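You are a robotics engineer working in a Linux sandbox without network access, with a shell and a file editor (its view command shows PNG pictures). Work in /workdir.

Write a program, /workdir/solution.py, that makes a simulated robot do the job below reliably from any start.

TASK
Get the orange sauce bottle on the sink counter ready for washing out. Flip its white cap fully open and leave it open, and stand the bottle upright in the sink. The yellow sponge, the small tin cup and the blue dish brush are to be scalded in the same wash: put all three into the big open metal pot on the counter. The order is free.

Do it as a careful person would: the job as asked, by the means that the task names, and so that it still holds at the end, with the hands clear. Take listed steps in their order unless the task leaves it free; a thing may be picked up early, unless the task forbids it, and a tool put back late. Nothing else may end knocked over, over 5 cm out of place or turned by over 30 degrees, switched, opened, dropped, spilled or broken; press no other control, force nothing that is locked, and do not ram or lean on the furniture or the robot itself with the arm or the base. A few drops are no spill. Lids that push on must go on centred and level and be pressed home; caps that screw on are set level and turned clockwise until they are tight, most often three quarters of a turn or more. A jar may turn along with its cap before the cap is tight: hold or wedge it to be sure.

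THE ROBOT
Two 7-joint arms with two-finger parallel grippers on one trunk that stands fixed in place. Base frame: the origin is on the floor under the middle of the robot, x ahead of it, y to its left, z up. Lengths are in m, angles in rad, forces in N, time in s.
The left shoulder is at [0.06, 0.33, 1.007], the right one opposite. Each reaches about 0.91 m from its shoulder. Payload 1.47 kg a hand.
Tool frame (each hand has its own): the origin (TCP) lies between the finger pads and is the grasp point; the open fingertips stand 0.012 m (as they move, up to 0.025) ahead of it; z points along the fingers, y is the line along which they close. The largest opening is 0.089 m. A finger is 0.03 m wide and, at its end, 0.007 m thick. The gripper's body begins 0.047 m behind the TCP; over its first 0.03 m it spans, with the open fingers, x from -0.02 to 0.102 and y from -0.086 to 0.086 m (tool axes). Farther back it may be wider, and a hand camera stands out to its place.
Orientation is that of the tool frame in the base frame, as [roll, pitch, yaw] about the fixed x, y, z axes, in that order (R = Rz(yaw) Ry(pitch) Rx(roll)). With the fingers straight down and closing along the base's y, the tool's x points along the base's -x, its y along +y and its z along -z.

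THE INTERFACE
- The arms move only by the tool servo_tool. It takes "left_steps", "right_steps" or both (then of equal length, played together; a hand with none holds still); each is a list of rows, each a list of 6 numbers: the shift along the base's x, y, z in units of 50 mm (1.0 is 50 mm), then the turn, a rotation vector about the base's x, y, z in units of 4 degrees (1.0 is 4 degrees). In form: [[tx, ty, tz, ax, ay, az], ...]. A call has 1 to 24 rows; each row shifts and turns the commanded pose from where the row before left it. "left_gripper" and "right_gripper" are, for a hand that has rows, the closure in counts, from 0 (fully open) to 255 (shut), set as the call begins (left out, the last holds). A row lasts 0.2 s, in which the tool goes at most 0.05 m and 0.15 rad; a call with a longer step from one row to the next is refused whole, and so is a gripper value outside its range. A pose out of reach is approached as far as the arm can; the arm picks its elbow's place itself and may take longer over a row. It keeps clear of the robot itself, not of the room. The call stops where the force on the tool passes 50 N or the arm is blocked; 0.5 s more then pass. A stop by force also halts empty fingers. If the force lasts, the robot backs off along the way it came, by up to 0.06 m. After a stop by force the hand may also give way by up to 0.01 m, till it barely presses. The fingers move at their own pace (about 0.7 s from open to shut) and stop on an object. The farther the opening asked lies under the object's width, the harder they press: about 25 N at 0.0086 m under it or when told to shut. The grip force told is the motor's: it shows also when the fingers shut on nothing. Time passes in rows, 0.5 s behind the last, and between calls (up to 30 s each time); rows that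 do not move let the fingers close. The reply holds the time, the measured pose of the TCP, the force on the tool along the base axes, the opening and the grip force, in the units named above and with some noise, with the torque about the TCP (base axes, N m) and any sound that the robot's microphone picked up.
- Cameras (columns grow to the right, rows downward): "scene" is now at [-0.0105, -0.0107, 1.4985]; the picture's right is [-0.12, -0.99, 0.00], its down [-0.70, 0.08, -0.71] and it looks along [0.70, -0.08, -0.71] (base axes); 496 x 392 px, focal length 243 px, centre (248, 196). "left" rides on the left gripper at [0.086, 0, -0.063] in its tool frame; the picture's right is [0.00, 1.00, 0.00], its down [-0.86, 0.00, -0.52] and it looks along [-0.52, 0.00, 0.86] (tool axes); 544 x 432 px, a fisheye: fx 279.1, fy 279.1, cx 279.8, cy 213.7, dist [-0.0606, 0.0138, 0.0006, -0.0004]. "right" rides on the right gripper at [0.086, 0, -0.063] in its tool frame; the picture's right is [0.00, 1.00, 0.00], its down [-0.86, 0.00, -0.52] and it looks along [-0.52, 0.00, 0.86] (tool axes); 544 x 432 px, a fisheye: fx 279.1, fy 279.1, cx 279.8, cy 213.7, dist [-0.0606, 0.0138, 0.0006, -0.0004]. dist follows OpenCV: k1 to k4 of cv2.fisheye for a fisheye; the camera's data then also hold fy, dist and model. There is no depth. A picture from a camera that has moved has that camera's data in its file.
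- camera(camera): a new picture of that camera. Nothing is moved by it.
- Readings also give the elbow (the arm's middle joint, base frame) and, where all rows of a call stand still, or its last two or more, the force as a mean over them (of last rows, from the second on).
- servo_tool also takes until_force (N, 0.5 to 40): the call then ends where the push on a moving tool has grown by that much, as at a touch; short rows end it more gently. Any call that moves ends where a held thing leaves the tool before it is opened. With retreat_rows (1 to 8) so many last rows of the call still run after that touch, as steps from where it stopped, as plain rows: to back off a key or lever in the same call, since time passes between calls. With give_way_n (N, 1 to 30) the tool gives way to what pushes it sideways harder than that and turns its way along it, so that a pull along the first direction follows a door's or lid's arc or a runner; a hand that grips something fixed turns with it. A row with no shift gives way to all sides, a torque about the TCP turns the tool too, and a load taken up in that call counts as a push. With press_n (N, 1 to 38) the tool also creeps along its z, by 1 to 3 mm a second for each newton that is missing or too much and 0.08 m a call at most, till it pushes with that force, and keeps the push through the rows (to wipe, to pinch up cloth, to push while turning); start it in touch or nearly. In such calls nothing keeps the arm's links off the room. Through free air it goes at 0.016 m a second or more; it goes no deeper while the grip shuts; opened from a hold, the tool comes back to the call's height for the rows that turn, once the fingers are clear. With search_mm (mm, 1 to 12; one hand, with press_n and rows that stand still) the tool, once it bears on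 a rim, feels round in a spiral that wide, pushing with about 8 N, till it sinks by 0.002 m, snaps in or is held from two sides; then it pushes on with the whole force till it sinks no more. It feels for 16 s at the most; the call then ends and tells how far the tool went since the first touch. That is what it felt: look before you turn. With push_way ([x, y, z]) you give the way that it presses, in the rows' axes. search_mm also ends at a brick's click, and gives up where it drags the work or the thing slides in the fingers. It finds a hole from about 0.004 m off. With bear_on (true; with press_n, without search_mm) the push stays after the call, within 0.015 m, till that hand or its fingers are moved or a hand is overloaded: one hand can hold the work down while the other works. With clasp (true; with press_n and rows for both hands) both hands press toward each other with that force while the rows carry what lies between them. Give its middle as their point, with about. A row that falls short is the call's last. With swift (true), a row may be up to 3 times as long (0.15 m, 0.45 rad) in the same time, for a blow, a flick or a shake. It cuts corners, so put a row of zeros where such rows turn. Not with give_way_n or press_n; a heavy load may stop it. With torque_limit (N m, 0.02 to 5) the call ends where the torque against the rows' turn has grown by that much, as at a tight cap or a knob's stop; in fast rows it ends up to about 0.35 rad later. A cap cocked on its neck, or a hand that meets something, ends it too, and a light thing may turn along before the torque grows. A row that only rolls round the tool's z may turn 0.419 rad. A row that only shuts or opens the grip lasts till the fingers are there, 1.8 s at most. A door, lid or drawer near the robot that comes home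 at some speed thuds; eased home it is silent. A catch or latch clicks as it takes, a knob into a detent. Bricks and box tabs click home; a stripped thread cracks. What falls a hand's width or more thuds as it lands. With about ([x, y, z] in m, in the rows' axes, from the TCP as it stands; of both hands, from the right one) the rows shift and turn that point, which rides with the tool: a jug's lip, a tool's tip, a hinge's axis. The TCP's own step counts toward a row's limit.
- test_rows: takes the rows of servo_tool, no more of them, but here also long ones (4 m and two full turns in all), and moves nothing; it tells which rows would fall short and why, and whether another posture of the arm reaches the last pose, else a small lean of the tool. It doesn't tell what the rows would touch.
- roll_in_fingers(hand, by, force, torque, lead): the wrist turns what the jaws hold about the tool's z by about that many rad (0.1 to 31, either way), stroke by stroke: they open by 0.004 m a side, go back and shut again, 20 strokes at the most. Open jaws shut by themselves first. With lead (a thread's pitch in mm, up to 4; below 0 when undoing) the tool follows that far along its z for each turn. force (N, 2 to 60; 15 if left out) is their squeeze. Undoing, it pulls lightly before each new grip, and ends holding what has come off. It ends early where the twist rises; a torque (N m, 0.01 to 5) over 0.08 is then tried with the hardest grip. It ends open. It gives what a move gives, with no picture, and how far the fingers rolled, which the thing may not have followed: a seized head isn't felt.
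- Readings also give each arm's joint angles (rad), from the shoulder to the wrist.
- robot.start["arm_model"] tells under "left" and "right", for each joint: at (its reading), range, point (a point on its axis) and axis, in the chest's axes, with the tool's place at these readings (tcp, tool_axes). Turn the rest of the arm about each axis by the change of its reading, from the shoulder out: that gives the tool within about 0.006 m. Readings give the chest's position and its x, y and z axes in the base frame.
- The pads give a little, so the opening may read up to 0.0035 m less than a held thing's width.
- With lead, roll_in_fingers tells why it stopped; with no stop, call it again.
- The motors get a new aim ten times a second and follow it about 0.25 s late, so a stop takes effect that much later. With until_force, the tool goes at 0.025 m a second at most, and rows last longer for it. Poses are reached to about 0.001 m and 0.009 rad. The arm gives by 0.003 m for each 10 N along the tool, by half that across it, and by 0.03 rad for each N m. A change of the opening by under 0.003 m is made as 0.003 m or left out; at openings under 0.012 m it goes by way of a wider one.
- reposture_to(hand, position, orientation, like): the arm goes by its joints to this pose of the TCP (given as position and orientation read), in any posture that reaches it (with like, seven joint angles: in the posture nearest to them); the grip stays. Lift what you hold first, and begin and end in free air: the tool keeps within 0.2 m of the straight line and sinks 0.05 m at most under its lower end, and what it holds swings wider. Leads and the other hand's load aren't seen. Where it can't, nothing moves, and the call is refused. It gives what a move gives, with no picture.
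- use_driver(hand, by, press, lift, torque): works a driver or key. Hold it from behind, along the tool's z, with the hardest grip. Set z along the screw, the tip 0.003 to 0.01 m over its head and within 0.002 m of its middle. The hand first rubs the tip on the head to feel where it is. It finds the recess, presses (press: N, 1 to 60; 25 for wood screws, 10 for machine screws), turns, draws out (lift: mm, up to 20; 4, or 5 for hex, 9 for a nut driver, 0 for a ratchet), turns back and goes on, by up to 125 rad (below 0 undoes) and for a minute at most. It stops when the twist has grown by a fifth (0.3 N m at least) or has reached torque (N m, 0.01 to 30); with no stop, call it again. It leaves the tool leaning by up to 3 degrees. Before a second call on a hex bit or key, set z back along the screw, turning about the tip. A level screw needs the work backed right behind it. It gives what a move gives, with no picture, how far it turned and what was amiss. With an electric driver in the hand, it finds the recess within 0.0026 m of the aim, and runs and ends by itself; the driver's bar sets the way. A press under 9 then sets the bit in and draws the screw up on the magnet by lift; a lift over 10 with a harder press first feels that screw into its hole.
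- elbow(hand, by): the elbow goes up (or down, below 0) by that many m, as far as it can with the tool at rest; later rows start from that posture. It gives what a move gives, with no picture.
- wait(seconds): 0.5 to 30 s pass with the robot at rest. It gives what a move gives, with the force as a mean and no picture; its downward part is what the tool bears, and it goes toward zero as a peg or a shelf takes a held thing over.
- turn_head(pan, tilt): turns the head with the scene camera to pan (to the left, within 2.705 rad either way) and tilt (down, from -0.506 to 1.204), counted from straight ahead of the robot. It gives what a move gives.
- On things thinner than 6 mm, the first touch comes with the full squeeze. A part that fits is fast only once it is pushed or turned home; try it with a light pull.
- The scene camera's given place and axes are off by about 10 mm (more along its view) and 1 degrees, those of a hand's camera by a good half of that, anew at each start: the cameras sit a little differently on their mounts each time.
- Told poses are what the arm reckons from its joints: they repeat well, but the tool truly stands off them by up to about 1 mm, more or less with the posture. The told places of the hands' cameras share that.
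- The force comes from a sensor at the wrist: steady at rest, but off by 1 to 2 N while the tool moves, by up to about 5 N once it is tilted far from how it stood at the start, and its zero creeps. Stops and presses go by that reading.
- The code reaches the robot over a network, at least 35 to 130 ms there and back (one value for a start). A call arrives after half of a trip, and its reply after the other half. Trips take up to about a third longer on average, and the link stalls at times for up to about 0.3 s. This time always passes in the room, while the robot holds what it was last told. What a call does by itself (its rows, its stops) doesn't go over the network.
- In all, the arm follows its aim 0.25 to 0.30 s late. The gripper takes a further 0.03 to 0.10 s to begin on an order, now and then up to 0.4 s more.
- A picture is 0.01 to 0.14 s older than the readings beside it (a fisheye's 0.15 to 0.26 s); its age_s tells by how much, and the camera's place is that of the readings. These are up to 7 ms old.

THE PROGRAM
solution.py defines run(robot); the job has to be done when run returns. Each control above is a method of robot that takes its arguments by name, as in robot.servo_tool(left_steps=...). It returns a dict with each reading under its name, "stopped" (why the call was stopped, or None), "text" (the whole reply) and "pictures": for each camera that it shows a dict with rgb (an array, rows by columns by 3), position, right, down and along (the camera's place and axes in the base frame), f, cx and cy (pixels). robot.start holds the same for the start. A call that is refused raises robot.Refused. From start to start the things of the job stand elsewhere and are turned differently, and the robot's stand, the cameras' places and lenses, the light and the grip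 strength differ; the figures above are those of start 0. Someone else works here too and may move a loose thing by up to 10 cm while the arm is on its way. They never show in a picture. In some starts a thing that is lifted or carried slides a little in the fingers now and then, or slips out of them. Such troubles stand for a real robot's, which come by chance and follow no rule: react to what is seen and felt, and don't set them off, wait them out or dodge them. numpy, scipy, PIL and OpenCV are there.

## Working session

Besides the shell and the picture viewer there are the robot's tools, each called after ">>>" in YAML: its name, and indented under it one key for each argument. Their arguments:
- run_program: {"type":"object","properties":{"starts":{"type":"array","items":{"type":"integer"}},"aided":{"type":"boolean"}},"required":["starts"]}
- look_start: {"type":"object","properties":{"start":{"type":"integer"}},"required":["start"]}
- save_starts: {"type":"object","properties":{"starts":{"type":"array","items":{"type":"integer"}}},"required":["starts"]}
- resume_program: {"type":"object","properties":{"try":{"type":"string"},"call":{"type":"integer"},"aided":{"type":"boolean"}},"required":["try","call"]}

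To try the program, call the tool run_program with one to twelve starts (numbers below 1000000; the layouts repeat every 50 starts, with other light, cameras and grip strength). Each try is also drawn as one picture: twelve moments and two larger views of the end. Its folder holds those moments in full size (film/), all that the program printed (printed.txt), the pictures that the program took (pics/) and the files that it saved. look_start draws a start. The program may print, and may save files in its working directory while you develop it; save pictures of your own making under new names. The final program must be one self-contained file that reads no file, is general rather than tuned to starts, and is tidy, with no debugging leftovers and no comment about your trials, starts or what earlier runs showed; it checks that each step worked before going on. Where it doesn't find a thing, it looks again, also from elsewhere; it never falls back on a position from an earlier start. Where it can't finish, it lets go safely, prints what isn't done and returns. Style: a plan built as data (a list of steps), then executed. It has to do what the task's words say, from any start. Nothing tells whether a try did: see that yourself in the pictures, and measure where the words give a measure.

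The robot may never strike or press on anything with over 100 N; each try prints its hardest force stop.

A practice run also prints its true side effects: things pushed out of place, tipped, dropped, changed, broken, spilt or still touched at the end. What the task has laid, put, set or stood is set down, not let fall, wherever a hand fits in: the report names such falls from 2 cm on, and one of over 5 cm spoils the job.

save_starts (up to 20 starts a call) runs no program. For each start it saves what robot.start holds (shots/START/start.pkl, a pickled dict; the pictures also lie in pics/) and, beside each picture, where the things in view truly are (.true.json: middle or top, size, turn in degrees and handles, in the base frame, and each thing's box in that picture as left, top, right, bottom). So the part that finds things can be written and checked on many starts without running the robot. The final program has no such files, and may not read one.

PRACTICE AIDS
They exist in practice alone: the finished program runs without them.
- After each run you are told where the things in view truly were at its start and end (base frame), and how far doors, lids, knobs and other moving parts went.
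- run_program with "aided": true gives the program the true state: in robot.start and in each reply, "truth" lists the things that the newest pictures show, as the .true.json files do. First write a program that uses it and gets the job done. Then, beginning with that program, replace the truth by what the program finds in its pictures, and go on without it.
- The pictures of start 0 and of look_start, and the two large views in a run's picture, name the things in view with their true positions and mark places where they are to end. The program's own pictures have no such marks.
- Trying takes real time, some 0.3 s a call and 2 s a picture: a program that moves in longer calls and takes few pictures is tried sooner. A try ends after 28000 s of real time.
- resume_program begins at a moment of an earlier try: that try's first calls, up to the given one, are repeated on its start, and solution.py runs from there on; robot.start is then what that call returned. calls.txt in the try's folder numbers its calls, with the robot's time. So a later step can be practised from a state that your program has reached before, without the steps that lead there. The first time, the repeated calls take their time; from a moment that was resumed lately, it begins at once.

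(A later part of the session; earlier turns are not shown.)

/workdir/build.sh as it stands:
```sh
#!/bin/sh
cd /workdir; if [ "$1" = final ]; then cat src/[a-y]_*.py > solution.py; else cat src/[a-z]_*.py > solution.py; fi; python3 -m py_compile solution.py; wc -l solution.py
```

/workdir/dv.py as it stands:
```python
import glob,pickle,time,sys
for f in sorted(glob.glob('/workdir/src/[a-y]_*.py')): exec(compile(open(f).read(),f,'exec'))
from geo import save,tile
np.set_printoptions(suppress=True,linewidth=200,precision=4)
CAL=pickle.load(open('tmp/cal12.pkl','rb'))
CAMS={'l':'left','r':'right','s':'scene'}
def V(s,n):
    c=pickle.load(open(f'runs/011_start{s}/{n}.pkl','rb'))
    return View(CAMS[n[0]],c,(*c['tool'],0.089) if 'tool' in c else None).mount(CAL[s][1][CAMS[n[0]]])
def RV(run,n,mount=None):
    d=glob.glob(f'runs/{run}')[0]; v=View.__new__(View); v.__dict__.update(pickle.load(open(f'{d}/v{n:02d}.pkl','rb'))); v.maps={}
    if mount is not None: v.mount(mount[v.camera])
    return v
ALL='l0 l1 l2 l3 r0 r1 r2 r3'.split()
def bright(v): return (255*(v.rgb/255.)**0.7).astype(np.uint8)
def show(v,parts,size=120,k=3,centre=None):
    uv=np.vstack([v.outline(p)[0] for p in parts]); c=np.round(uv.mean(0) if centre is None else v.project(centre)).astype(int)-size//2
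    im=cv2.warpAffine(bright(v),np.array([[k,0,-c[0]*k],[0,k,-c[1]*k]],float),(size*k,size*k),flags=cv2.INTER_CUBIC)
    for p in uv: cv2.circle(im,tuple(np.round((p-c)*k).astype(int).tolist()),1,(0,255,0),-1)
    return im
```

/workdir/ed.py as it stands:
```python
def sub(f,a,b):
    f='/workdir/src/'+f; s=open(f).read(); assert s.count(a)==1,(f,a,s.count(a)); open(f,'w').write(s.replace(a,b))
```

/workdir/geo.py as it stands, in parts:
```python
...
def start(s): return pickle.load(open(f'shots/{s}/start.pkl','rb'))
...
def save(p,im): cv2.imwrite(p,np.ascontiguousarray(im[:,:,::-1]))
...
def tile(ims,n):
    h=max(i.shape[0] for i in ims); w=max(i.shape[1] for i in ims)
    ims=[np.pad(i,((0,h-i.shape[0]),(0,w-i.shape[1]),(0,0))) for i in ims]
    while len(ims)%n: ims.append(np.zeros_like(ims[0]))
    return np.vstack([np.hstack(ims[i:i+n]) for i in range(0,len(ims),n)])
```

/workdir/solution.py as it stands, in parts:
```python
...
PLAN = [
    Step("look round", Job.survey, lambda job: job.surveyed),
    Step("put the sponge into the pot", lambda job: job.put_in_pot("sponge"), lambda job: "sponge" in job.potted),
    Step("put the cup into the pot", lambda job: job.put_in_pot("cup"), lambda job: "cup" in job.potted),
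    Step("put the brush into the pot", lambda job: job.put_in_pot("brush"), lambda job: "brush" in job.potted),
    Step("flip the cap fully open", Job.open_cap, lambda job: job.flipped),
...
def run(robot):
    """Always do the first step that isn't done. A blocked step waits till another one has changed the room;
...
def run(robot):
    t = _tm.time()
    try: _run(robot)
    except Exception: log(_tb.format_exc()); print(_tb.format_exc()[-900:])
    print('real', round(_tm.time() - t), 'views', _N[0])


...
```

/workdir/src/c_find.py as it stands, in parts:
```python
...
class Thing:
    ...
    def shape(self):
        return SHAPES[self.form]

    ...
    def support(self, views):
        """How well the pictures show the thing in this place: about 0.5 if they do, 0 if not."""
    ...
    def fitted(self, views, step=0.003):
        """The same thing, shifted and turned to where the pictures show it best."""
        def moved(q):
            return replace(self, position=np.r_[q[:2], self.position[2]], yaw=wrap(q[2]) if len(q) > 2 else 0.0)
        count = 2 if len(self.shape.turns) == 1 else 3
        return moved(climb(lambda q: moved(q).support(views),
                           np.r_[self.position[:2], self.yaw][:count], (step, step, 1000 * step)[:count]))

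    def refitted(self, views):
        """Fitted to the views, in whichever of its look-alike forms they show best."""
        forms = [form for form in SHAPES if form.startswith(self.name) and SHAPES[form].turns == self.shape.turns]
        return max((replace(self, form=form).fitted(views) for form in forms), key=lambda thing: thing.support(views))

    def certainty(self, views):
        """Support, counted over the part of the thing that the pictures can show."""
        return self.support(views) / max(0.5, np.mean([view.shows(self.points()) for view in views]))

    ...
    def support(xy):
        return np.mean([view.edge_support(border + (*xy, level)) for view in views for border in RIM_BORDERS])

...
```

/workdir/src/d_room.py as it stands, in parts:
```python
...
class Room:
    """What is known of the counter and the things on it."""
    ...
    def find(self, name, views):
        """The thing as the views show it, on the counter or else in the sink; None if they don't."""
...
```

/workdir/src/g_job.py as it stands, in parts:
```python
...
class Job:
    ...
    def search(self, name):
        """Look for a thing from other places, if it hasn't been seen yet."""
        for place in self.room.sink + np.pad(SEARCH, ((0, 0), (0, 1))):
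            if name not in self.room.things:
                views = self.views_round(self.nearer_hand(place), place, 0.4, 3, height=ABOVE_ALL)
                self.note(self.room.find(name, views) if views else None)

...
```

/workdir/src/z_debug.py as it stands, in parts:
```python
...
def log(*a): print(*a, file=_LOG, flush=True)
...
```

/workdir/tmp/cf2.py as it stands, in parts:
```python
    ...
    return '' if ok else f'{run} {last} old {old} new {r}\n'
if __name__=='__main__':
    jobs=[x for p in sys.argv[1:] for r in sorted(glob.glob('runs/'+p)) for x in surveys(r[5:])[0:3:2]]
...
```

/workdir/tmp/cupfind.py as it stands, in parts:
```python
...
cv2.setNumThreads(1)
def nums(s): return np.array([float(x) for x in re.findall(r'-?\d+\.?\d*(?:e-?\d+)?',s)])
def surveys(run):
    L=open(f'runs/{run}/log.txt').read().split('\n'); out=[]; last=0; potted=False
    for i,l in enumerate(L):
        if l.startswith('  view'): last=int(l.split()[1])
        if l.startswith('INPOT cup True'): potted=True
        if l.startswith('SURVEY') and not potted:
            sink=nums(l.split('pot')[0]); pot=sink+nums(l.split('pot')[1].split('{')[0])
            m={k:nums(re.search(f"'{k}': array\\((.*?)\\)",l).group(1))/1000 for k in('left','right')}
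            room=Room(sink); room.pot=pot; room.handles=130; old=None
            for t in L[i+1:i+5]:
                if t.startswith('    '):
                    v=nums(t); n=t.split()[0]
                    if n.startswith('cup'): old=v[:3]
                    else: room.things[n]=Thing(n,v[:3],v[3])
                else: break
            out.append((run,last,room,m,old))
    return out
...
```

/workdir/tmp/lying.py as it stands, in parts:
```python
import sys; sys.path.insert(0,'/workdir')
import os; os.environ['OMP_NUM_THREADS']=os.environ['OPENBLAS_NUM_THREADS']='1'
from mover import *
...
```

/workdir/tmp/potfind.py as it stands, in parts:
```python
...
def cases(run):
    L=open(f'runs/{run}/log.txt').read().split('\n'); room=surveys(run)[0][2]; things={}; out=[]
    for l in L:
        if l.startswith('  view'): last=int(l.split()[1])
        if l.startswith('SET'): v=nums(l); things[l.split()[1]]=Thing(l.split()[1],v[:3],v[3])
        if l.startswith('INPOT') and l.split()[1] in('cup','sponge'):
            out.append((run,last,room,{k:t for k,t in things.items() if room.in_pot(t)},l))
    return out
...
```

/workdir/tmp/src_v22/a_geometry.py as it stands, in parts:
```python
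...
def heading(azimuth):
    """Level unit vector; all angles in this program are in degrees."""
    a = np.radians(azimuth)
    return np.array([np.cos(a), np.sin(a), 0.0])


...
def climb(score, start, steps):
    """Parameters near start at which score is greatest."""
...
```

```bash
cd /workdir && python3 - <<'E'
from ed import sub
sub('c_find.py','''        count = 2 if len(self.shape.turns) == 1 else 3
        return moved(climb(lambda q: moved(q).support(views),
                           np.r_[self.position[:2], self.yaw][:count], (step, step, 1000 * step)[:count]))
''','''
        def fit(start):
            count = 2 if len(self.shape.turns) == 1 else 3
            return moved(climb(lambda q: moved(q).support(views),
                               np.r_[start.position[:2], start.yaw][:count], (step, step, 1000 * step)[:count]))

        best = fit(self)
        if self.name == "brush":    # its long handle fits nearly as well when it is slid along itself
            slid = [replace(best, position=best.position + slide * heading(best.yaw))
                    for slide in np.linspace(-0.045, 0.045, 19)]
            best = fit(max(slid, key=lambda thing: thing.support(views)))
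        return best
''')
E
ls runs/025_start14 | head -20; cat runs/025_start14/printed.txt | head -40; ls runs/022_start7; ls shots | head -60
```

```text
calls.txt
film
film.png
log.txt
pics
printed.txt
solution.py
v01.pkl
v02.pkl
v03.pkl
v04.pkl
v05.pkl
v06.pkl
v07.pkl
v08.pkl
v09.pkl
v10.pkl
v11.pkl
v12.pkl
v13.pkl
survey 61 [ 0.67 -0.28] bo [-0.225  0.48 ] -168 br [-0.207  0.274] 90 sp [-0.186 -0.22 ] 59 cu [-0.027  0.544] 0
Trouble in the step 'put the brush into the pot': the brush isn't where it was
survey 301 [ 0.67 -0.28] bo [-0.225  0.48 ] -168 br [-0.212  0.234] 90
cap 15 0.0
SLIP left move
Trouble in the step 'flip the cap fully open': the bottle has touched something
survey 462 [ 0.67 -0.28] bo [-0.217  0.442] 162
cap -18 0.0
cap -140 150.0
SLIP right lift
Trouble in the step 'stand the bottle in the sink': the bottle has slipped
survey 723 [ 0.67 -0.28] bo [-0.189  0.301] -143
cap -168 150.0
real 1355 views 75
calls.txt
film
film.png
log.txt
pics
printed.txt
solution.py
v01.pkl
v02.pkl
v03.pkl
v04.pkl
v05.pkl
v06.pkl
v07.pkl
v08.pkl
v09.pkl
v10.pkl
v11.pkl
v12.pkl
v13.pkl
v14.pkl
v15.pkl
v16.pkl
v17.pkl
v18.pkl
v19.pkl
v20.pkl
v21.pkl
v22.pkl
v23.pkl
v24.pkl
v25.pkl
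v26.pkl
v27.pkl
v28.pkl
v29.pkl
v30.pkl
v31.pkl
v32.pkl
v33.pkl
v34.pkl
v35.pkl
v36.pkl
v37.pkl
v38.pkl
v39.pkl
0
1
10
11
12
13
14
15
16
17
18
19
2
3
4
5
6
7
8
9
```

```bash
cd /workdir && cat > tmp/brfind.py <<'E'
import os,sys,re; sys.path.insert(0,'/workdir'); os.environ['OMP_NUM_THREADS']=os.environ['OPENBLAS_NUM_THREADS']='1'
from dv import *
import multiprocessing as mp
cv2.setNumThreads(1)
def nums(s): return np.array([float(x) for x in re.findall(r'-?\d+\.?\d*(?:e-?\d+)?',s)])
def jobs_of(run):
    L=open(f'runs/{run}/log.txt').read().split('\n'); out=[]; last=0; cur=None
    for i,l in enumerate(L):
        if l.startswith('  view'): last=int(l.split()[1])
        if l.startswith('SURVEY'):
            sink=nums(l.split('pot')[0]); pot=sink+nums(l.split('pot')[1].split('{')[0])
            m={k:nums(re.search(f"'{k}': array\\((.*?)\\)",l).group(1))/1000 for k in('left','right')}
            room=Room(sink); room.pot=pot; room.handles=130; old=None
            for t in L[i+1:i+5]:
                if t.startswith('    '):
                    v=nums(t); n=t.split()[0]
                    if n=='brush': old=v[:4]
                    elif n=='bottle': room.things[n]=Thing(n,v[:3],v[3])
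                else: break
            cur=[run,last,room,m,old,None]; out.append(cur)
        if l.startswith('CONFIRM brush') and cur is not None and cur[5] is None and l.split('cert')[1].count(',')==1: cur[5]=(last,l)
    return [c for c in out if c[5] is not None and c[4] is not None]
def one(a):
    run,last,room,m,old,(n,line)=a; views=[RV(run,k,m) for k in range(last-8,last+1)]; t=time.time()
    b=room.find('brush',views)
    if b is None: return f'{run} v{last} NONE old {old}'
    dt=time.time()-t
    vs=[RV(run,k,m) for k in (n-1,n)]
    b1=b.refitted(vs[:1]); b2=b1.refitted(vs)
    d=lambda p,q:((p-q)@heading(b.yaw)*1000).round()
    return f"{run} v{last} survey moved {d(b.position,old[:3])} c1 {d(b1.position,b.position)} c2 {d(b2.position,b1.position)} cert {[round(b2.certainty([v]),2) for v in vs]} old cert{line.split('cert')[1]} {dt:.0f}s"
if __name__=='__main__':
    jobs=[x for p in sys.argv[1:] for r in sorted(glob.glob('runs/'+p)) for x in jobs_of(r[5:])]
    with mp.Pool(2) as P:
        for s in P.imap(one,jobs): print(s,flush=True)
E
timeout 570 python3 tmp/brfind.py '025*' '024*' '023*' '022*' '021*'
```

```text
025_start13 v9 survey moved -0.0 c1 -1.0 c2 -0.0 cert [np.float64(0.44), np.float64(0.52)] old cert [np.float64(0.44), np.float64(0.52)] 2s
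025_start14 v9 survey moved -0.0 c1 0.0 c2 -0.0 cert [np.float64(0.6), np.float64(0.01)] old cert [np.float64(0.6), np.float64(0.01)] 2s
025_start14 v31 survey moved -27.0 c1 1.0 c2 0.0 cert [np.float64(0.56), np.float64(0.58)] old cert [np.float64(0.38), np.float64(0.31)] 2s
025_start15 v9 survey moved -0.0 c1 -1.0 c2 0.0 cert [np.float64(0.71), np.float64(0.6)] old cert [np.float64(0.71), np.float64(0.6)] 2s
025_start17 v9 survey moved -0.0 c1 -0.0 c2 -1.0 cert [np.float64(0.63), np.float64(0.57)] old cert [np.float64(0.63), np.float64(0.57)] 2s
025_start19 v9 survey moved 0.0 c1 -2.0 c2 0.0 cert [np.float64(0.6), np.float64(0.55)] old cert [np.float64(0.6), np.float64(0.55)] 2s
025_start8 v9 survey moved -0.0 c1 -0.0 c2 -0.0 cert [np.float64(0.65), np.float64(0.59)] old cert [np.float64(0.65), np.float64(0.59)] 2s
024_start1 v27 survey moved -0.0 c1 2.0 c2 0.0 cert [np.float64(0.66), np.float64(0.57)] old cert [np.float64(0.66), np.float64(0.57)] 2s
024_start10 v27 survey moved -0.0 c1 1.0 c2 -0.0 cert [np.float64(0.62), np.float64(0.6)] old cert [np.float64(0.62), np.float64(0.6)] 2s
024_start11 v27 survey moved -0.0 c1 1.0 c2 -1.0 cert [np.float64(0.56), np.float64(0.49)] old cert [np.float64(0.56), np.float64(0.48)] 2s
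024_start12 v27 survey moved 0.0 c1 -2.0 c2 0.0 cert [np.float64(0.71), np.float64(0.61)] old cert [np.float64(0.71), np.float64(0.61)] 2s
024_start2 v27 survey moved -0.0 c1 1.0 c2 0.0 cert [np.float64(0.73), np.float64(0.58)] old cert [np.float64(0.73), np.float64(0.58)] 2s
024_start3 v27 survey moved -0.0 c1 0.0 c2 1.0 cert [np.float64(0.71), np.float64(0.58)] old cert [np.float64(0.71), np.float64(0.58)] 2s
024_start4 v27 survey moved 0.0 c1 -1.0 c2 -0.0 cert [np.float64(0.68), np.float64(0.52)] old cert [np.float64(0.68), np.float64(0.52)] 2s
024_start5 v27 survey moved -0.0 c1 1.0 c2 0.0 cert [np.float64(0.71), np.float64(0.58)] old cert [np.float64(0.71), np.float64(0.58)] 2s
023_start0 v38 survey moved -0.0 c1 -1.0 c2 -0.0 cert [np.float64(0.73), np.float64(0.59)] old cert [np.float64(0.73), np.float64(0.59)] 2s
023_start0 v53 survey moved -0.0 c1 -2.0 c2 -0.0 cert [np.float64(0.69), np.float64(0.58)] old cert [np.float64(0.69), np.float64(0.58)] 2s
023_start1 v84 survey moved 0.0 c1 1.0 c2 0.0 cert [np.float64(0.67), np.float64(0.58)] old cert [np.float64(0.67), np.float64(0.58)] 2s
023_start1 v95 survey moved -0.0 c1 1.0 c2 0.0 cert [np.float64(0.66), np.float64(0.57)] old cert [np.float64(0.66), np.float64(0.57)] 2s
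023_start2 v69 survey moved -0.0 c1 1.0 c2 0.0 cert [np.float64(0.73), np.float64(0.59)] old cert [np.float64(0.73), np.float64(0.59)] 2s
023_start2 v80 survey moved 0.0 c1 1.0 c2 -0.0 cert [np.float64(0.73), np.float64(0.58)] old cert [np.float64(0.73), np.float64(0.58)] 2s
023_start3 v76 survey moved 0.0 c1 0.0 c2 0.0 cert [np.float64(0.71), np.float64(0.58)] old cert [np.float64(0.71), np.float64(0.58)] 2s
023_start3 v87 survey moved 1.0 c1 -5.0 c2 -2.0 cert [np.float64(0.45), np.float64(0.39)] old cert [np.float64(0.45), np.float64(0.39)] 2s
023_start4 v60 survey moved -0.0 c1 -1.0 c2 0.0 cert [np.float64(0.68), np.float64(0.52)] old cert [np.float64(0.68), np.float64(0.52)] 1s
023_start5 v60 survey moved 0.0 c1 1.0 c2 0.0 cert [np.float64(0.7), np.float64(0.57)] old cert [np.float64(0.7), np.float64(0.57)] 2s
023_start5 v71 survey moved 0.0 c1 0.0 c2 -1.0 cert [np.float64(0.5), np.float64(0.41)] old cert [np.float64(0.49), np.float64(0.41)] 2s
023_start6 v38 survey moved -0.0 c1 -1.0 c2 0.0 cert [np.float64(0.73), np.float64(0.6)] old cert [np.float64(0.73), np.float64(0.6)] 2s
023_start6 v53 survey moved -0.0 c1 -2.0 c2 1.0 cert [np.float64(0.69), np.float64(0.6)] old cert [np.float64(0.69), np.float64(0.6)] 2s
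023_start9 v38 survey moved -0.0 c1 -0.0 c2 -0.0 cert [np.float64(0.41), np.float64(0.49)] old cert [np.float64(0.41), np.float64(0.49)] 2s
022_start104 v9 survey moved -0.0 c1 -1.0 c2 0.0 cert [np.float64(0.69), np.float64(-0.11)] old cert [np.float64(0.69), np.float64(-0.11)] 1s
022_start104 v31 survey moved -0.0 c1 -1.0 c2 -0.0 cert [np.float64(0.66), np.float64(0.58)] old cert [np.float64(0.66), np.float64(0.58)] 1s
022_start163 v27 survey moved -0.0 c1 -0.0 c2 -0.0 cert [np.float64(0.73), np.float64(0.6)] old cert [np.float64(0.73), np.float64(0.61)] 2s
022_start218 v9 survey moved 0.0 c1 0.0 c2 -0.0 cert [np.float64(0.61), np.float64(0.06)] old cert [np.float64(0.61), np.float64(0.06)] 2s
022_start218 v31 survey moved -0.0 c1 1.0 c2 -0.0 cert [np.float64(0.6), np.float64(0.55)] old cert [np.float64(0.6), np.float64(0.55)] 2s
022_start251 v9 survey moved 0.0 c1 -1.0 c2 0.0 cert [np.float64(0.69), np.float64(-0.0)] old cert [np.float64(0.69), np.float64(-0.0)] 2s
022_start251 v31 survey moved -0.0 c1 1.0 c2 -1.0 cert [np.float64(0.67), np.float64(0.56)] old cert [np.float64(0.68), np.float64(0.56)] 2s
022_start62 v9 survey moved 0.0 c1 0.0 c2 0.0 cert [np.float64(0.58), np.float64(0.58)] old cert [np.float64(0.58), np.float64(0.58)] 1s
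022_start7 v9 survey moved -0.0 c1 -0.0 c2 -0.0 cert [np.float64(0.7), np.float64(0.59)] old cert [np.float64(0.7), np.float64(0.59)] 2s
021_start150 v9 survey moved 0.0 c1 -1.0 c2 0.0 cert [np.float64(0.7), np.float64(0.61)] old cert [np.float64(0.7), np.float64(0.61)] 2s
021_start153 v9 survey moved -0.0 c1 -1.0 c2 -0.0 cert [np.float64(0.71), np.float64(0.61)] old cert [np.float64(0.71), np.float64(0.61)] 2s
021_start156 v9 survey moved 0.0 c1 -0.0 c2 0.0 cert [np.float64(0.65), np.float64(0.56)] old cert [np.float64(0.65), np.float64(0.56)] 2s
021_start159 v9 survey moved -0.0 c1 0.0 c2 0.0 cert [np.float64(0.71), np.float64(0.61)] old cert [np.float64(0.71), np.float64(0.61)] 2s
021_start160 v9 survey moved -0.0 c1 -0.0 c2 -0.0 cert [np.float64(0.7), np.float64(0.61)] old cert [np.float64(0.7), np.float64(0.61)] 2s
021_start161 v9 survey moved -0.0 c1 -1.0 c2 0.0 cert [np.float64(0.56), np.float64(0.54)] old cert [np.float64(0.56), np.float64(0.54)] 2s
021_start163 v9 survey moved 0.0 c1 -1.0 c2 0.0 cert [np.float64(0.73), np.float64(0.61)] old cert [np.float64(0.73), np.float64(0.61)] 2s
021_start165 v9 survey moved -0.0 c1 -0.0 c2 0.0 cert [np.float64(0.69), np.float64(-0.1)] old cert [np.float64(0.69), np.float64(-0.1)] 2s
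021_start165 v31 survey moved -0.0 c1 -1.0 c2 -0.0 cert [np.float64(0.7), np.float64(0.55)] old cert [np.float64(0.7), np.float64(0.55)] 2s
021_start167 v9 survey moved 0.0 c1 1.0 c2 -0.0 cert [np.float64(0.7), np.float64(0.53)] old cert [np.float64(0.7), np.float64(0.53)] 2s
021_start202 v9 survey moved 0.0 c1 -0.0 c2 0.0 cert [np.float64(0.68), np.float64(0.59)] old cert [np.float64(0.68), np.float64(0.59)] 2s
021_start218 v9 survey moved -0.0 c1 -0.0 c2 0.0 cert [np.float64(0.61), np.float64(0.1)] old cert [np.float64(0.61), np.float64(0.1)] 2s
021_start218 v31 survey moved 0.0 c1 1.0 c2 -0.0 cert [np.float64(0.59), np.float64(0.53)] old cert [np.float64(0.59), np.float64(0.53)] 2s
021_start251 v9 survey moved -0.0 c1 -1.0 c2 -1.0 cert [np.float64(0.68), np.float64(0.57)] old cert [np.float64(0.68), np.float64(0.57)] 2s
```

```bash
cd /workdir && python3 - <<'E'
p='src/a_geometry.py'; s=open(p).read()
if not s.startswith('"""'):
    s='''"""Put the sponge, the cup and the brush into the pot, flip the sauce bottle's cap open and stand it in the sink.

The hand cameras find the sink, the pot and the things by fitting their shapes to several pictures. The steps are
listed in PLAN, at the end; each checks its own result by sight or touch, and run() repeats what isn't done.
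"""
'''+s
    open(p,'w').write(s)
E
./build.sh final; awk 'length > 120' solution.py; grep -n "SLIP\|pickle\|log(\|open(\|truth\|sleep" solution.py; python3 -m pyflakes solution.py 2>&1 | head; head -20 solution.py; tail -5 solution.py; md5sum solution.py
```

```text
1622 solution.py
python3.13: No module named pyflakes
"""Put the sponge, the cup and the brush into the pot, flip the sauce bottle's cap open and stand it in the sink.

The hand cameras find the sink, the pot and the things by fitting their shapes to several pictures. The steps are
listed in PLAN, at the end; each checks its own result by sight or touch, and run() repeats what isn't done.
"""
from collections import Counter
from contextlib import contextmanager
from dataclasses import dataclass, replace
from functools import lru_cache, partial
from itertools import islice, product
from typing import Callable

import cv2
import numpy as np
from scipy.optimize import least_squares, minimize
from scipy.spatial.transform import Rotation

UP = np.array([0.0, 0.0, 1.0])


            else:
                job.surveyed = False
    for step in PLAN[1:]:
        if not step.is_done(job):
            print(f"Not done: {step.title}")
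3c21bc5a223633b26dbb2daf9b164c1c  solution.py
```

>>> run_program:
  starts: [20,21,22,23,24,25]
  aided: false

```text
start 20: the program ran to its end; ended at 520 s after 283 calls; force stops 0; side effects: none; picture: runs/026_start20/film.png
truly, at the start (base frame, m): 
truly, at the end (base frame, m): burger sauce bottle flip lid middle [0.72, -0.267, 0.908], turned to 150.0 degrees (shut 0.0, open 150.0); burger sauce bottle middle [0.681, -0.274, 0.802], turned -80.0 degrees; stock pot middle [0.727, 0.085, 0.92], turned -50.0 degrees; dish brush middle [0.728, 0.082, 0.901], turned 8.0 degrees; printed tea towel middle [0.614, 0.45, 0.831], its own corners [[0.514, 0.292, 0.831], [0.522, 0.293, 0.833], [0.497, 0.59, 0.833], [0.497, 0.589, 0.831]], 52% lying open; tap spout middle [0.75, -0.488, 1.177], turned to 0.0 degrees (shut -45.0, open 45.0)
truly, parts that move: burger sauce bottle flip lid turns from 0 (shut) to 150 (open) degrees: -0 at the start, -0 to 150 on the way, 150 at the end; tap spout turns from -45 (shut) to 45 (open) degrees: 0 at the start, 0 to 0 on the way, 0 at the end; kitchen tap turns from 0 (shut) to 180 (open) degrees: -0 at the start, -0 to -0 on the way, -0 at the end

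start 21: the program ran to its end; ended at 500 s after 276 calls; force stops 0; side effects: none; picture: runs/026_start21/film.png
truly, at the start (base frame, m): 
truly, at the end (base frame, m): burger sauce bottle flip lid middle [0.622, -0.268, 0.908], turned to 150.0 degrees (shut 0.0, open 150.0); burger sauce bottle middle [0.583, -0.276, 0.802], turned -78.0 degrees; stock pot middle [0.627, 0.085, 0.92], turned -50.0 degrees; dish brush middle [0.629, 0.086, 0.904], turned 4.0 degrees; tap spout middle [0.65, -0.488, 1.177], turned to 0.0 degrees (shut -45.0, open 45.0); printed tea towel middle [0.514, 0.45, 0.831], its own corners [[0.414, 0.292, 0.831], [0.422, 0.293, 0.833], [0.397, 0.59, 0.833], [0.397, 0.589, 0.831]], 52% lying open; kitchen tap middle [0.65, -0.462, 1.04], turned to -0.0 degrees (shut 0.0, open 180.0)
truly, parts that move: burger sauce bottle flip lid turns from 0 (shut) to 150 (open) degrees: -0 at the start, -0 to 150 on the way, 150 at the end; tap spout turns from -45 (shut) to 45 (open) degrees: 0 at the start, 0 to 0 on the way, 0 at the end; kitchen tap turns from 0 (shut) to 180 (open) degrees: -0 at the start, -0 to -0 on the way, -0 at the end

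start 22: the program ran to its end; ended at 591 s after 313 calls; force stops 0; side effects: none; picture: runs/026_start22/film.png
truly, at the start (base frame, m): 
truly, at the end (base frame, m): burger sauce bottle flip lid middle [0.67, -0.264, 0.908], turned to 150.0 degrees (shut 0.0, open 150.0); burger sauce bottle middle [0.632, -0.277, 0.802], turned -72.0 degrees; stock pot middle [0.677, 0.085, 0.92], turned -50.0 degrees; dish brush middle [0.679, 0.086, 0.903], turned 5.0 degrees; printed tea towel middle [0.564, 0.45, 0.831], its own corners [[0.464, 0.292, 0.831], [0.472, 0.293, 0.833], [0.447, 0.59, 0.833], [0.447, 0.589, 0.831]], 52% lying open; tap spout middle [0.7, -0.488, 1.177], turned to 0.0 degrees (shut -45.0, open 45.0); kitchen tap middle [0.7, -0.462, 1.04], turned to -0.0 degrees (shut 0.0, open 180.0)
truly, parts that move: burger sauce bottle flip lid turns from 0 (shut) to 150 (open) degrees: -0 at the start, -0 to 150 on the way, 150 at the end; tap spout turns from -45 (shut) to 45 (open) degrees: 0 at the start, 0 to 0 on the way, 0 at the end; kitchen tap turns from 0 (shut) to 180 (open) degrees: -0 at the start, -0 to -0 on the way, -0 at the end
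Trouble in the step 'put the brush into the pot': the brush isn't where it was

start 23: the program ran to its end; ended at 499 s after 269 calls; force stops 0; side effects: none; picture: runs/026_start23/film.png
truly, at the start (base frame, m): 
truly, at the end (base frame, m): burger sauce bottle flip lid middle [0.623, -0.216, 0.907], turned to 150.0 degrees (shut 0.0, open 150.0); burger sauce bottle middle [0.584, -0.224, 0.802], turned -79.0 degrees; stock pot middle [0.627, 0.135, 0.92], turned -50.0 degrees; dish brush middle [0.627, 0.138, 0.905], turned 49.0 degrees; tap spout middle [0.65, -0.438, 1.177], turned to 0.0 degrees (shut -45.0, open 45.0); kitchen tap middle [0.65, -0.412, 1.04], turned to -0.0 degrees (shut 0.0, open 180.0); printed tea towel middle [0.514, 0.5, 0.831], its own corners [[0.414, 0.342, 0.831], [0.422, 0.343, 0.833], [0.397, 0.64, 0.833], [0.397, 0.639, 0.831]], 52% lying open
truly, parts that move: burger sauce bottle flip lid turns from 0 (shut) to 150 (open) degrees: -0 at the start, -0 to 150 on the way, 150 at the end; tap spout turns from -45 (shut) to 45 (open) degrees: 0 at the start, 0 to 0 on the way, 0 at the end; kitchen tap turns from 0 (shut) to 180 (open) degrees: -0 at the start, -0 to -0 on the way, -0 at the end

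start 24: the program ran to its end; ended at 509 s after 279 calls; force stops 0; side effects: none; picture: runs/026_start24/film.png
truly, at the start (base frame, m): 
truly, at the end (base frame, m): burger sauce bottle flip lid middle [0.67, -0.264, 0.908], turned to 150.0 degrees (shut 0.0, open 150.0); burger sauce bottle middle [0.632, -0.274, 0.802], turned -75.0 degrees; stock pot middle [0.677, 0.085, 0.92], turned -50.0 degrees; dish brush middle [0.678, 0.087, 0.906], turned 51.0 degrees; printed tea towel middle [0.564, 0.45, 0.831], its own corners [[0.464, 0.292, 0.831], [0.472, 0.293, 0.833], [0.447, 0.59, 0.833], [0.447, 0.589, 0.831]], 52% lying open; tap spout middle [0.7, -0.488, 1.177], turned to 0.0 degrees (shut -45.0, open 45.0); kitchen tap middle [0.7, -0.462, 1.04], turned to -0.0 degrees (shut 0.0, open 180.0)
truly, parts that move: burger sauce bottle flip lid turns from 0 (shut) to 150 (open) degrees: -0 at the start, -0 to 150 on the way, 150 at the end; tap spout turns from -45 (shut) to 45 (open) degrees: 0 at the start, 0 to 0 on the way, 0 at the end; kitchen tap turns from 0 (shut) to 180 (open) degrees: -0 at the start, -0 to -0 on the way, -0 at the end

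start 25: the program ran to its end; ended at 526 s after 276 calls; force stops 0; side effects: none; picture: runs/026_start25/film.png
truly, at the start (base frame, m): 
truly, at the end (base frame, m): burger sauce bottle flip lid middle [0.672, -0.312, 0.908], turned to 150.0 degrees (shut 0.0, open 150.0); burger sauce bottle middle [0.634, -0.324, 0.802], turned -72.0 degrees; stock pot middle [0.677, 0.035, 0.92], turned -50.0 degrees; dish brush middle [0.678, 0.036, 0.901], turned -110.0 degrees; printed tea towel middle [0.564, 0.4, 0.831], its own corners [[0.464, 0.242, 0.831], [0.472, 0.243, 0.833], [0.447, 0.54, 0.833], [0.447, 0.539, 0.831]], 52% lying open; tap spout middle [0.7, -0.538, 1.177], turned to 0.0 degrees (shut -45.0, open 45.0); kitchen tap middle [0.7, -0.512, 1.04], turned to -0.0 degrees (shut 0.0, open 180.0)
truly, parts that move: burger sauce bottle flip lid turns from 0 (shut) to 150 (open) degrees: -0 at the start, -0 to 150 on the way, 150 at the end; tap spout turns from -45 (shut) to 45 (open) degrees: 0 at the start, 0 to 0 on the way, 0 at the end; kitchen tap turns from 0 (shut) to 180 (open) degrees: -0 at the start, -0 to -0 on the way, -0 at the end
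```

```bash
cd /workdir; md5sum solution.py; ls runs/026_start20 runs/026_start20/film; ls runs/026_start20/pics | head -80 | tr '\n' ' '; grep -n camera runs/026_start20/calls.txt | head -50
```

```text
3c21bc5a223633b26dbb2daf9b164c1c  solution.py
runs/026_start20:
calls.txt
film
film.png
pics
printed.txt
solution.py

runs/026_start20/film:
00_0s.png
01_31s.png
02_47s.png
03_95s.png
04_123s.png
05_160s.png
06_190s.png
07_240s.png
08_300s.png
09_375s.png
10_440s.png
11_520s.png
000_left.json 000_left.png 000_right.json 000_right.png 000_scene.json 000_scene.png 008_left.json 008_left.png 012_left.json 012_left.png 015_left.json 015_left.png 020_left.json 020_left.png 024_left.json 024_left.png 030_right.json 030_right.png 034_right.json 034_right.png 038_right.json 038_right.png 042_right.json 042_right.png 050_right.json 050_right.png 054_right.json 054_right.png 065_right.json 065_right.png 079_left.json 079_left.png 082_left.json 082_left.png 093_left.json 093_left.png 103_left.json 103_left.png 108_left.json 108_left.png 111_left.json 111_left.png 122_left.json 122_left.png 131_left.json 131_left.png 136_left.json 136_left.png 139_left.json 139_left.png 150_left.json 150_left.png 159_left.json 159_left.png 162_left.json 162_left.png 165_left.json 165_left.png 169_left.json 169_left.png 173_left.json 173_left.png 176_left.json 176_left.png 203_left.json 203_left.png 206_left.json 206_left.png 278_right.json 278_right.png 281_right.json 281_right.png 284_right.json 284_right.png 288_right.json 288_right.png 291_right.json 291_right.png 313_right.json 313_right.png 7:7 10.2 s camera
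10:10 13.8 s camera
13:13 18.6 s camera
17:17 26.5 s camera
20:20 32.2 s camera
25:25 39.2 s camera
28:28 42.5 s camera
31:31 47.0 s camera
34:34 53.2 s camera
40:40 92.9 s camera
43:43 95.8 s camera
52:52 112.1 s camera
63:63 134.7 s camera
66:66 137.6 s camera
75:75 153.5 s camera
83:83 174.9 s camera
87:87 184.6 s camera
90:90 188.5 s camera
99:99 204.5 s camera
107:107 223.6 s camera
111:111 231.3 s camera
114:114 235.2 s camera
123:123 254.1 s camera
131:131 272.9 s camera
134:134 276.8 s camera
137:137 280.0 s camera
140:140 285.7 s camera
144:144 291.5 s camera
147:147 294.0 s camera
171:171 342.6 s camera
174:174 346.8 s camera
241:241 444.8 s camera
244:244 447.9 s camera
247:247 452.2 s camera
251:251 459.6 s camera
254:254 462.4 s camera
274:274 504.1 s camera
277:277 506.6 s camera
280:280 511.3 s camera
```

View /workdir/runs/026_start20/film.png

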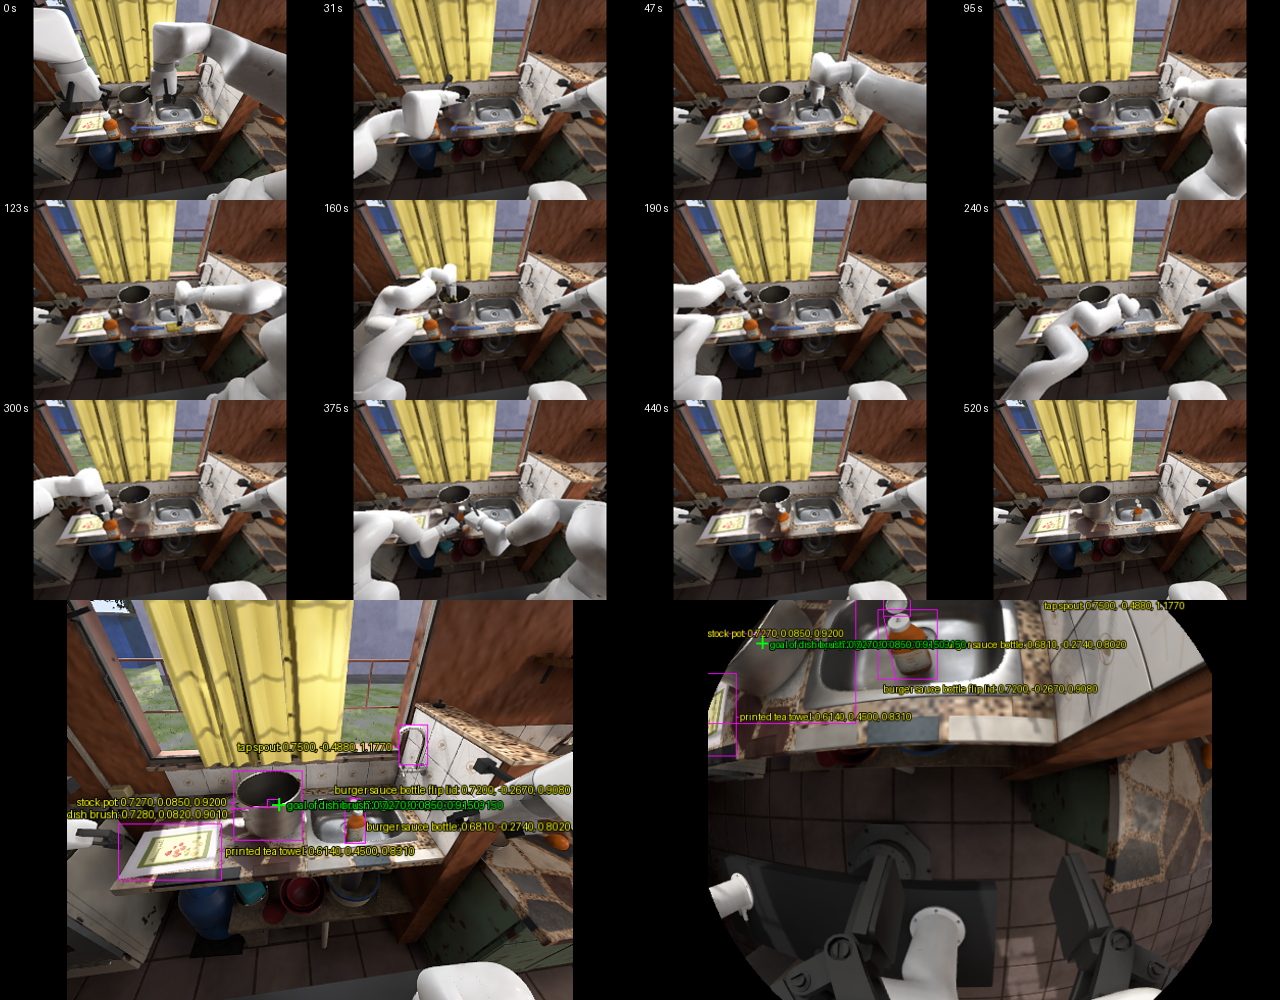

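```bash
cd /workdir && cat runs/026_start20/pics/159_left.json | head -c 700; echo; cat > tmp/ends.py <<'E'
import sys,glob,json,cv2,numpy as np
sys.path.insert(0,'/workdir')
from geo import save,tile
ims=[]
for pat in sys.argv[1:]:
  for r in sorted(glob.glob('runs/'+pat)):
    J=sorted(glob.glob(r+'/pics/*_left.json')+glob.glob(r+'/pics/*_right.json'),key=lambda p:int(p.split('/')[-1].split('_')[0]))
    J=[j for j in J if '.true' not in j]
    def load(j): return (255*(cv2.imread(j[:-5]+'.png')[...,::-1]/255.)**0.6).astype(np.uint8)
    best=None
    for j in J:
        if 'left' not in j: continue
        im=cv2.imread(j[:-5]+'.png'); d=json.load(open(j)); p=np.array(d['position'])
        hsv=cv2.cvtColor(im,cv2.COLOR_BGR2HSV)
        blue=((abs(hsv[...,0].astype(int)-111)<9)&(hsv[...,1]>110))[100:330,150:400].mean()
        if 0.5<p[0]<0.85 and -0.1<p[1]<0.28 and p[2]>1.1 and blue>0.01: best=j
    for j in (best,J[-1]):
        im=cv2.resize(load(j)[0:400,60:500],(330,300),interpolation=cv2.INTER_AREA)
        cv2.putText(im,r.split('_')[-1]+' '+j.split('/')[-1][:-5],(4,16),0,0.5,(0,255,0),1); ims.append(im)
save('tmp/a.png',tile(ims,4))
E
python3 tmp/ends.py '026*'
```

```text
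{"position": [0.7795, 0.1206, 1.2015], "right": [0.0614, -0.9656, 0.2529], "down": [-0.9586, 0.0136, 0.2845], "along": [-0.2781, -0.2598, -0.9247], "f": 279.1, "cx": 279.8, "cy": 213.7, "fy": 279.1, "dist": [-0.0606, 0.0138, 0.0006, -0.0004], "model": "fisheye", "age_s": 0.187}
```

View /workdir/tmp/a.png

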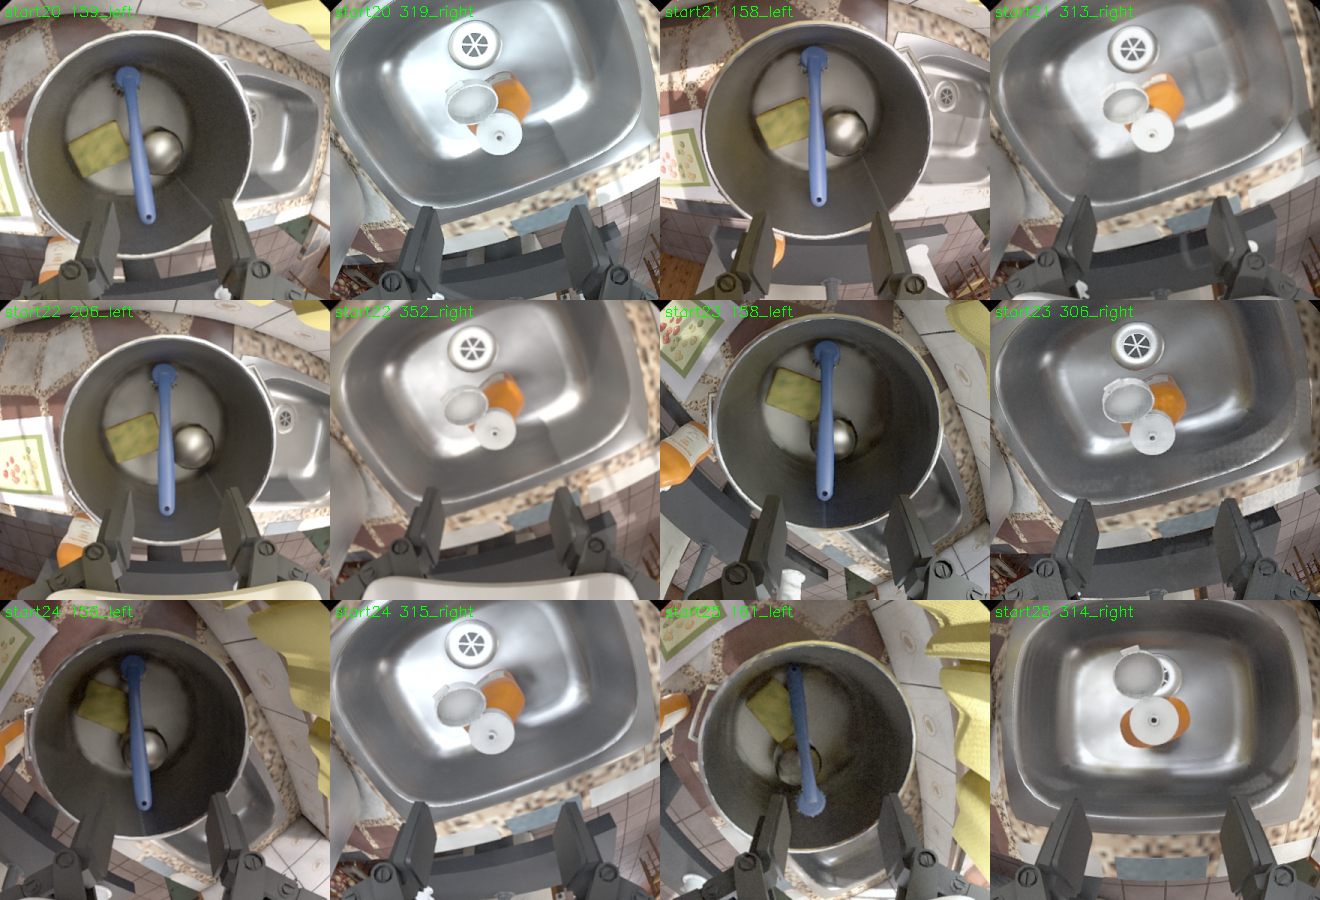

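>>> run_program:
  starts: [26,27,28,29,30,31]
  aided: false

```text
start 26: the program ran to its end; ended at 611 s after 326 calls; force stops 0; side effects: none; picture: runs/027_start26/film.png
truly, at the start (base frame, m): 
truly, at the end (base frame, m): burger sauce bottle flip lid middle [0.671, -0.267, 0.908], turned to 150.0 degrees (shut 0.0, open 150.0); burger sauce bottle middle [0.633, -0.276, 0.802], turned -77.0 degrees; stock pot middle [0.677, 0.085, 0.92], turned -50.0 degrees; dish brush middle [0.679, 0.087, 0.903], turned 5.0 degrees; printed tea towel middle [0.564, 0.45, 0.831], its own corners [[0.464, 0.292, 0.831], [0.472, 0.293, 0.833], [0.447, 0.59, 0.833], [0.447, 0.589, 0.831]], 52% lying open; tap spout middle [0.7, -0.488, 1.177], turned to 0.0 degrees (shut -45.0, open 45.0); kitchen tap middle [0.7, -0.462, 1.04], turned to -0.0 degrees (shut 0.0, open 180.0)
truly, parts that move: burger sauce bottle flip lid turns from 0 (shut) to 150 (open) degrees: -0 at the start, -0 to 150 on the way, 150 at the end; tap spout turns from -45 (shut) to 45 (open) degrees: 0 at the start, 0 to 0 on the way, 0 at the end; kitchen tap turns from 0 (shut) to 180 (open) degrees: -0 at the start, -0 to -0 on the way, -0 at the end
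Trouble in the step 'put the brush into the pot': the left arm didn't get there: stopped in row 8 (left hand): the held thing left the tool; the commanded pose is now the measured one

start 27: the program ran to its end; ended at 499 s after 275 calls; force stops 0; side effects: none; picture: runs/027_start27/film.png
truly, at the start (base frame, m): 
truly, at the end (base frame, m): burger sauce bottle flip lid middle [0.673, -0.264, 0.908], turned to 150.0 degrees (shut 0.0, open 150.0); burger sauce bottle middle [0.634, -0.273, 0.802], turned -76.0 degrees; stock pot middle [0.677, 0.085, 0.92], turned -50.0 degrees; dish brush middle [0.678, 0.078, 0.903], turned 6.0 degrees; printed tea towel middle [0.564, 0.45, 0.831], its own corners [[0.464, 0.292, 0.831], [0.472, 0.293, 0.833], [0.447, 0.59, 0.833], [0.447, 0.589, 0.831]], 52% lying open; tap spout middle [0.7, -0.488, 1.177], turned to 0.0 degrees (shut -45.0, open 45.0); kitchen tap middle [0.7, -0.462, 1.04], turned to -0.0 degrees (shut 0.0, open 180.0)
truly, parts that move: burger sauce bottle flip lid turns from 0 (shut) to 150 (open) degrees: -0 at the start, -0 to 150 on the way, 150 at the end; tap spout turns from -45 (shut) to 45 (open) degrees: 0 at the start, 0 to 0 on the way, 0 at the end; kitchen tap turns from 0 (shut) to 180 (open) degrees: -0 at the start, -0 to -0 on the way, -0 at the end

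start 28: the program ran to its end; ended at 631 s after 336 calls; force stops 0; side effects: none; picture: runs/027_start28/film.png
truly, at the start (base frame, m): 
truly, at the end (base frame, m): burger sauce bottle flip lid middle [0.671, -0.314, 0.908], turned to 150.0 degrees (shut 0.0, open 150.0); burger sauce bottle middle [0.633, -0.324, 0.802], turned -76.0 degrees; stock pot middle [0.677, 0.035, 0.92], turned -50.0 degrees; dish brush middle [0.68, 0.037, 0.908], turned -127.0 degrees; printed tea towel middle [0.564, 0.4, 0.831], its own corners [[0.464, 0.242, 0.831], [0.472, 0.243, 0.833], [0.447, 0.54, 0.833], [0.447, 0.539, 0.831]], 52% lying open; tap spout middle [0.7, -0.538, 1.177], turned to 0.0 degrees (shut -45.0, open 45.0); kitchen tap middle [0.7, -0.512, 1.04], turned to -0.0 degrees (shut 0.0, open 180.0)
truly, parts that move: burger sauce bottle flip lid turns from 0 (shut) to 150 (open) degrees: -0 at the start, -0 to 150 on the way, 150 at the end; tap spout turns from -45 (shut) to 45 (open) degrees: 0 at the start, 0 to 0 on the way, 0 at the end; kitchen tap turns from 0 (shut) to 180 (open) degrees: -0 at the start, -0 to -0 on the way, -0 at the end
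Trouble in the step 'put the brush into the pot': the brush isn't where it was

start 29: the program ran to its end; ended at 700 s after 379 calls; force stops 0; side effects: none; picture: runs/027_start29/film.png
truly, at the start (base frame, m): 
truly, at the end (base frame, m): burger sauce bottle flip lid middle [0.773, -0.166, 0.908], turned to 150.0 degrees (shut 0.0, open 150.0); burger sauce bottle middle [0.734, -0.175, 0.802], turned -77.0 degrees; kitchen sink top [0.768, -0.175, 0.703], turned 0.0 degrees; stock pot middle [0.777, 0.185, 0.92], turned -50.0 degrees; tin cup middle [0.764, 0.135, 0.861], turned -19.0 degrees; dish brush middle [0.774, 0.177, 0.903], turned -24.0 degrees
truly, parts that move: burger sauce bottle flip lid turns from 0 (shut) to 150 (open) degrees: -0 at the start, -0 to 150 on the way, 150 at the end; kitchen tap turns from 0 (shut) to 180 (open) degrees: -0 at the start, -0 to -0 on the way, -0 at the end; tap spout turns from -45 (shut) to 45 (open) degrees: 0 at the start, 0 to 0 on the way, 0 at the end
Trouble in the step 'put the brush into the pot': the left arm didn't get there: stopped in row 6 (left hand): the held thing left the tool; the commanded pose is now the measured one
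Trouble in the step 'stand the bottle in the sink': the bottle has slipped

start 30: the program ran to its end; ended at 662 s after 376 calls; force stops 0; side effects: none; picture: runs/027_start30/film.png
truly, at the start (base frame, m): 
truly, at the end (base frame, m): burger sauce bottle flip lid middle [0.722, -0.213, 0.908], turned to 150.0 degrees (shut 0.0, open 150.0); burger sauce bottle middle [0.684, -0.224, 0.802], turned -74.0 degrees; kitchen sink top [0.718, -0.225, 0.703], turned 0.0 degrees; kitchen sponge middle [0.7, 0.18, 0.848]; stock pot middle [0.727, 0.135, 0.92], turned -50.0 degrees; tin cup middle [0.707, 0.083, 0.861], turned 0.0 degrees; dish brush middle [0.729, 0.133, 0.905], turned -40.0 degrees; printed tea towel middle [0.614, 0.5, 0.831], its own corners [[0.514, 0.342, 0.831], [0.522, 0.343, 0.833], [0.497, 0.64, 0.833], [0.497, 0.639, 0.831]], 52% lying open; tap spout middle [0.75, -0.438, 1.177], turned to 0.0 degrees (shut -45.0, open 45.0); kitchen tap middle [0.75, -0.412, 1.04], turned to -0.0 degrees (shut 0.0, open 180.0)
truly, parts that move: burger sauce bottle flip lid turns from 0 (shut) to 150 (open) degrees: -0 at the start, -0 to 150 on the way, 150 at the end; tap spout turns from -45 (shut) to 45 (open) degrees: 0 at the start, 0 to 0 on the way, 0 at the end; kitchen tap turns from 0 (shut) to 180 (open) degrees: -0 at the start, -0 to -0 on the way, -0 at the end
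Trouble in the step 'put the brush into the pot': the brush isn't where it was
Trouble in the step 'stand the bottle in the sink': the bottle has touched something

start 31: the program ran to its end; ended at 513 s after 270 calls; force stops 0; side effects: none; picture: runs/027_start31/film.png
truly, at the start (base frame, m): 
truly, at the end (base frame, m): burger sauce bottle flip lid middle [0.671, -0.265, 0.908], turned to 150.0 degrees (shut 0.0, open 150.0); burger sauce bottle middle [0.633, -0.275, 0.802], turned -75.0 degrees; stock pot middle [0.677, 0.085, 0.92], turned -50.0 degrees; dish brush middle [0.672, 0.08, 0.902], turned -54.0 degrees; printed tea towel middle [0.564, 0.45, 0.831], its own corners [[0.464, 0.292, 0.831], [0.472, 0.293, 0.833], [0.447, 0.59, 0.833], [0.447, 0.589, 0.831]], 52% lying open; tap spout middle [0.7, -0.488, 1.177], turned to 0.0 degrees (shut -45.0, open 45.0); kitchen tap middle [0.7, -0.462, 1.04], turned to -0.0 degrees (shut 0.0, open 180.0)
truly, parts that move: burger sauce bottle flip lid turns from 0 (shut) to 150 (open) degrees: -0 at the start, -0 to 150 on the way, 150 at the end; tap spout turns from -45 (shut) to 45 (open) degrees: 0 at the start, 0 to 0 on the way, 0 at the end; kitchen tap turns from 0 (shut) to 180 (open) degrees: -0 at the start, -0 to -0 on the way, -0 at the end
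```

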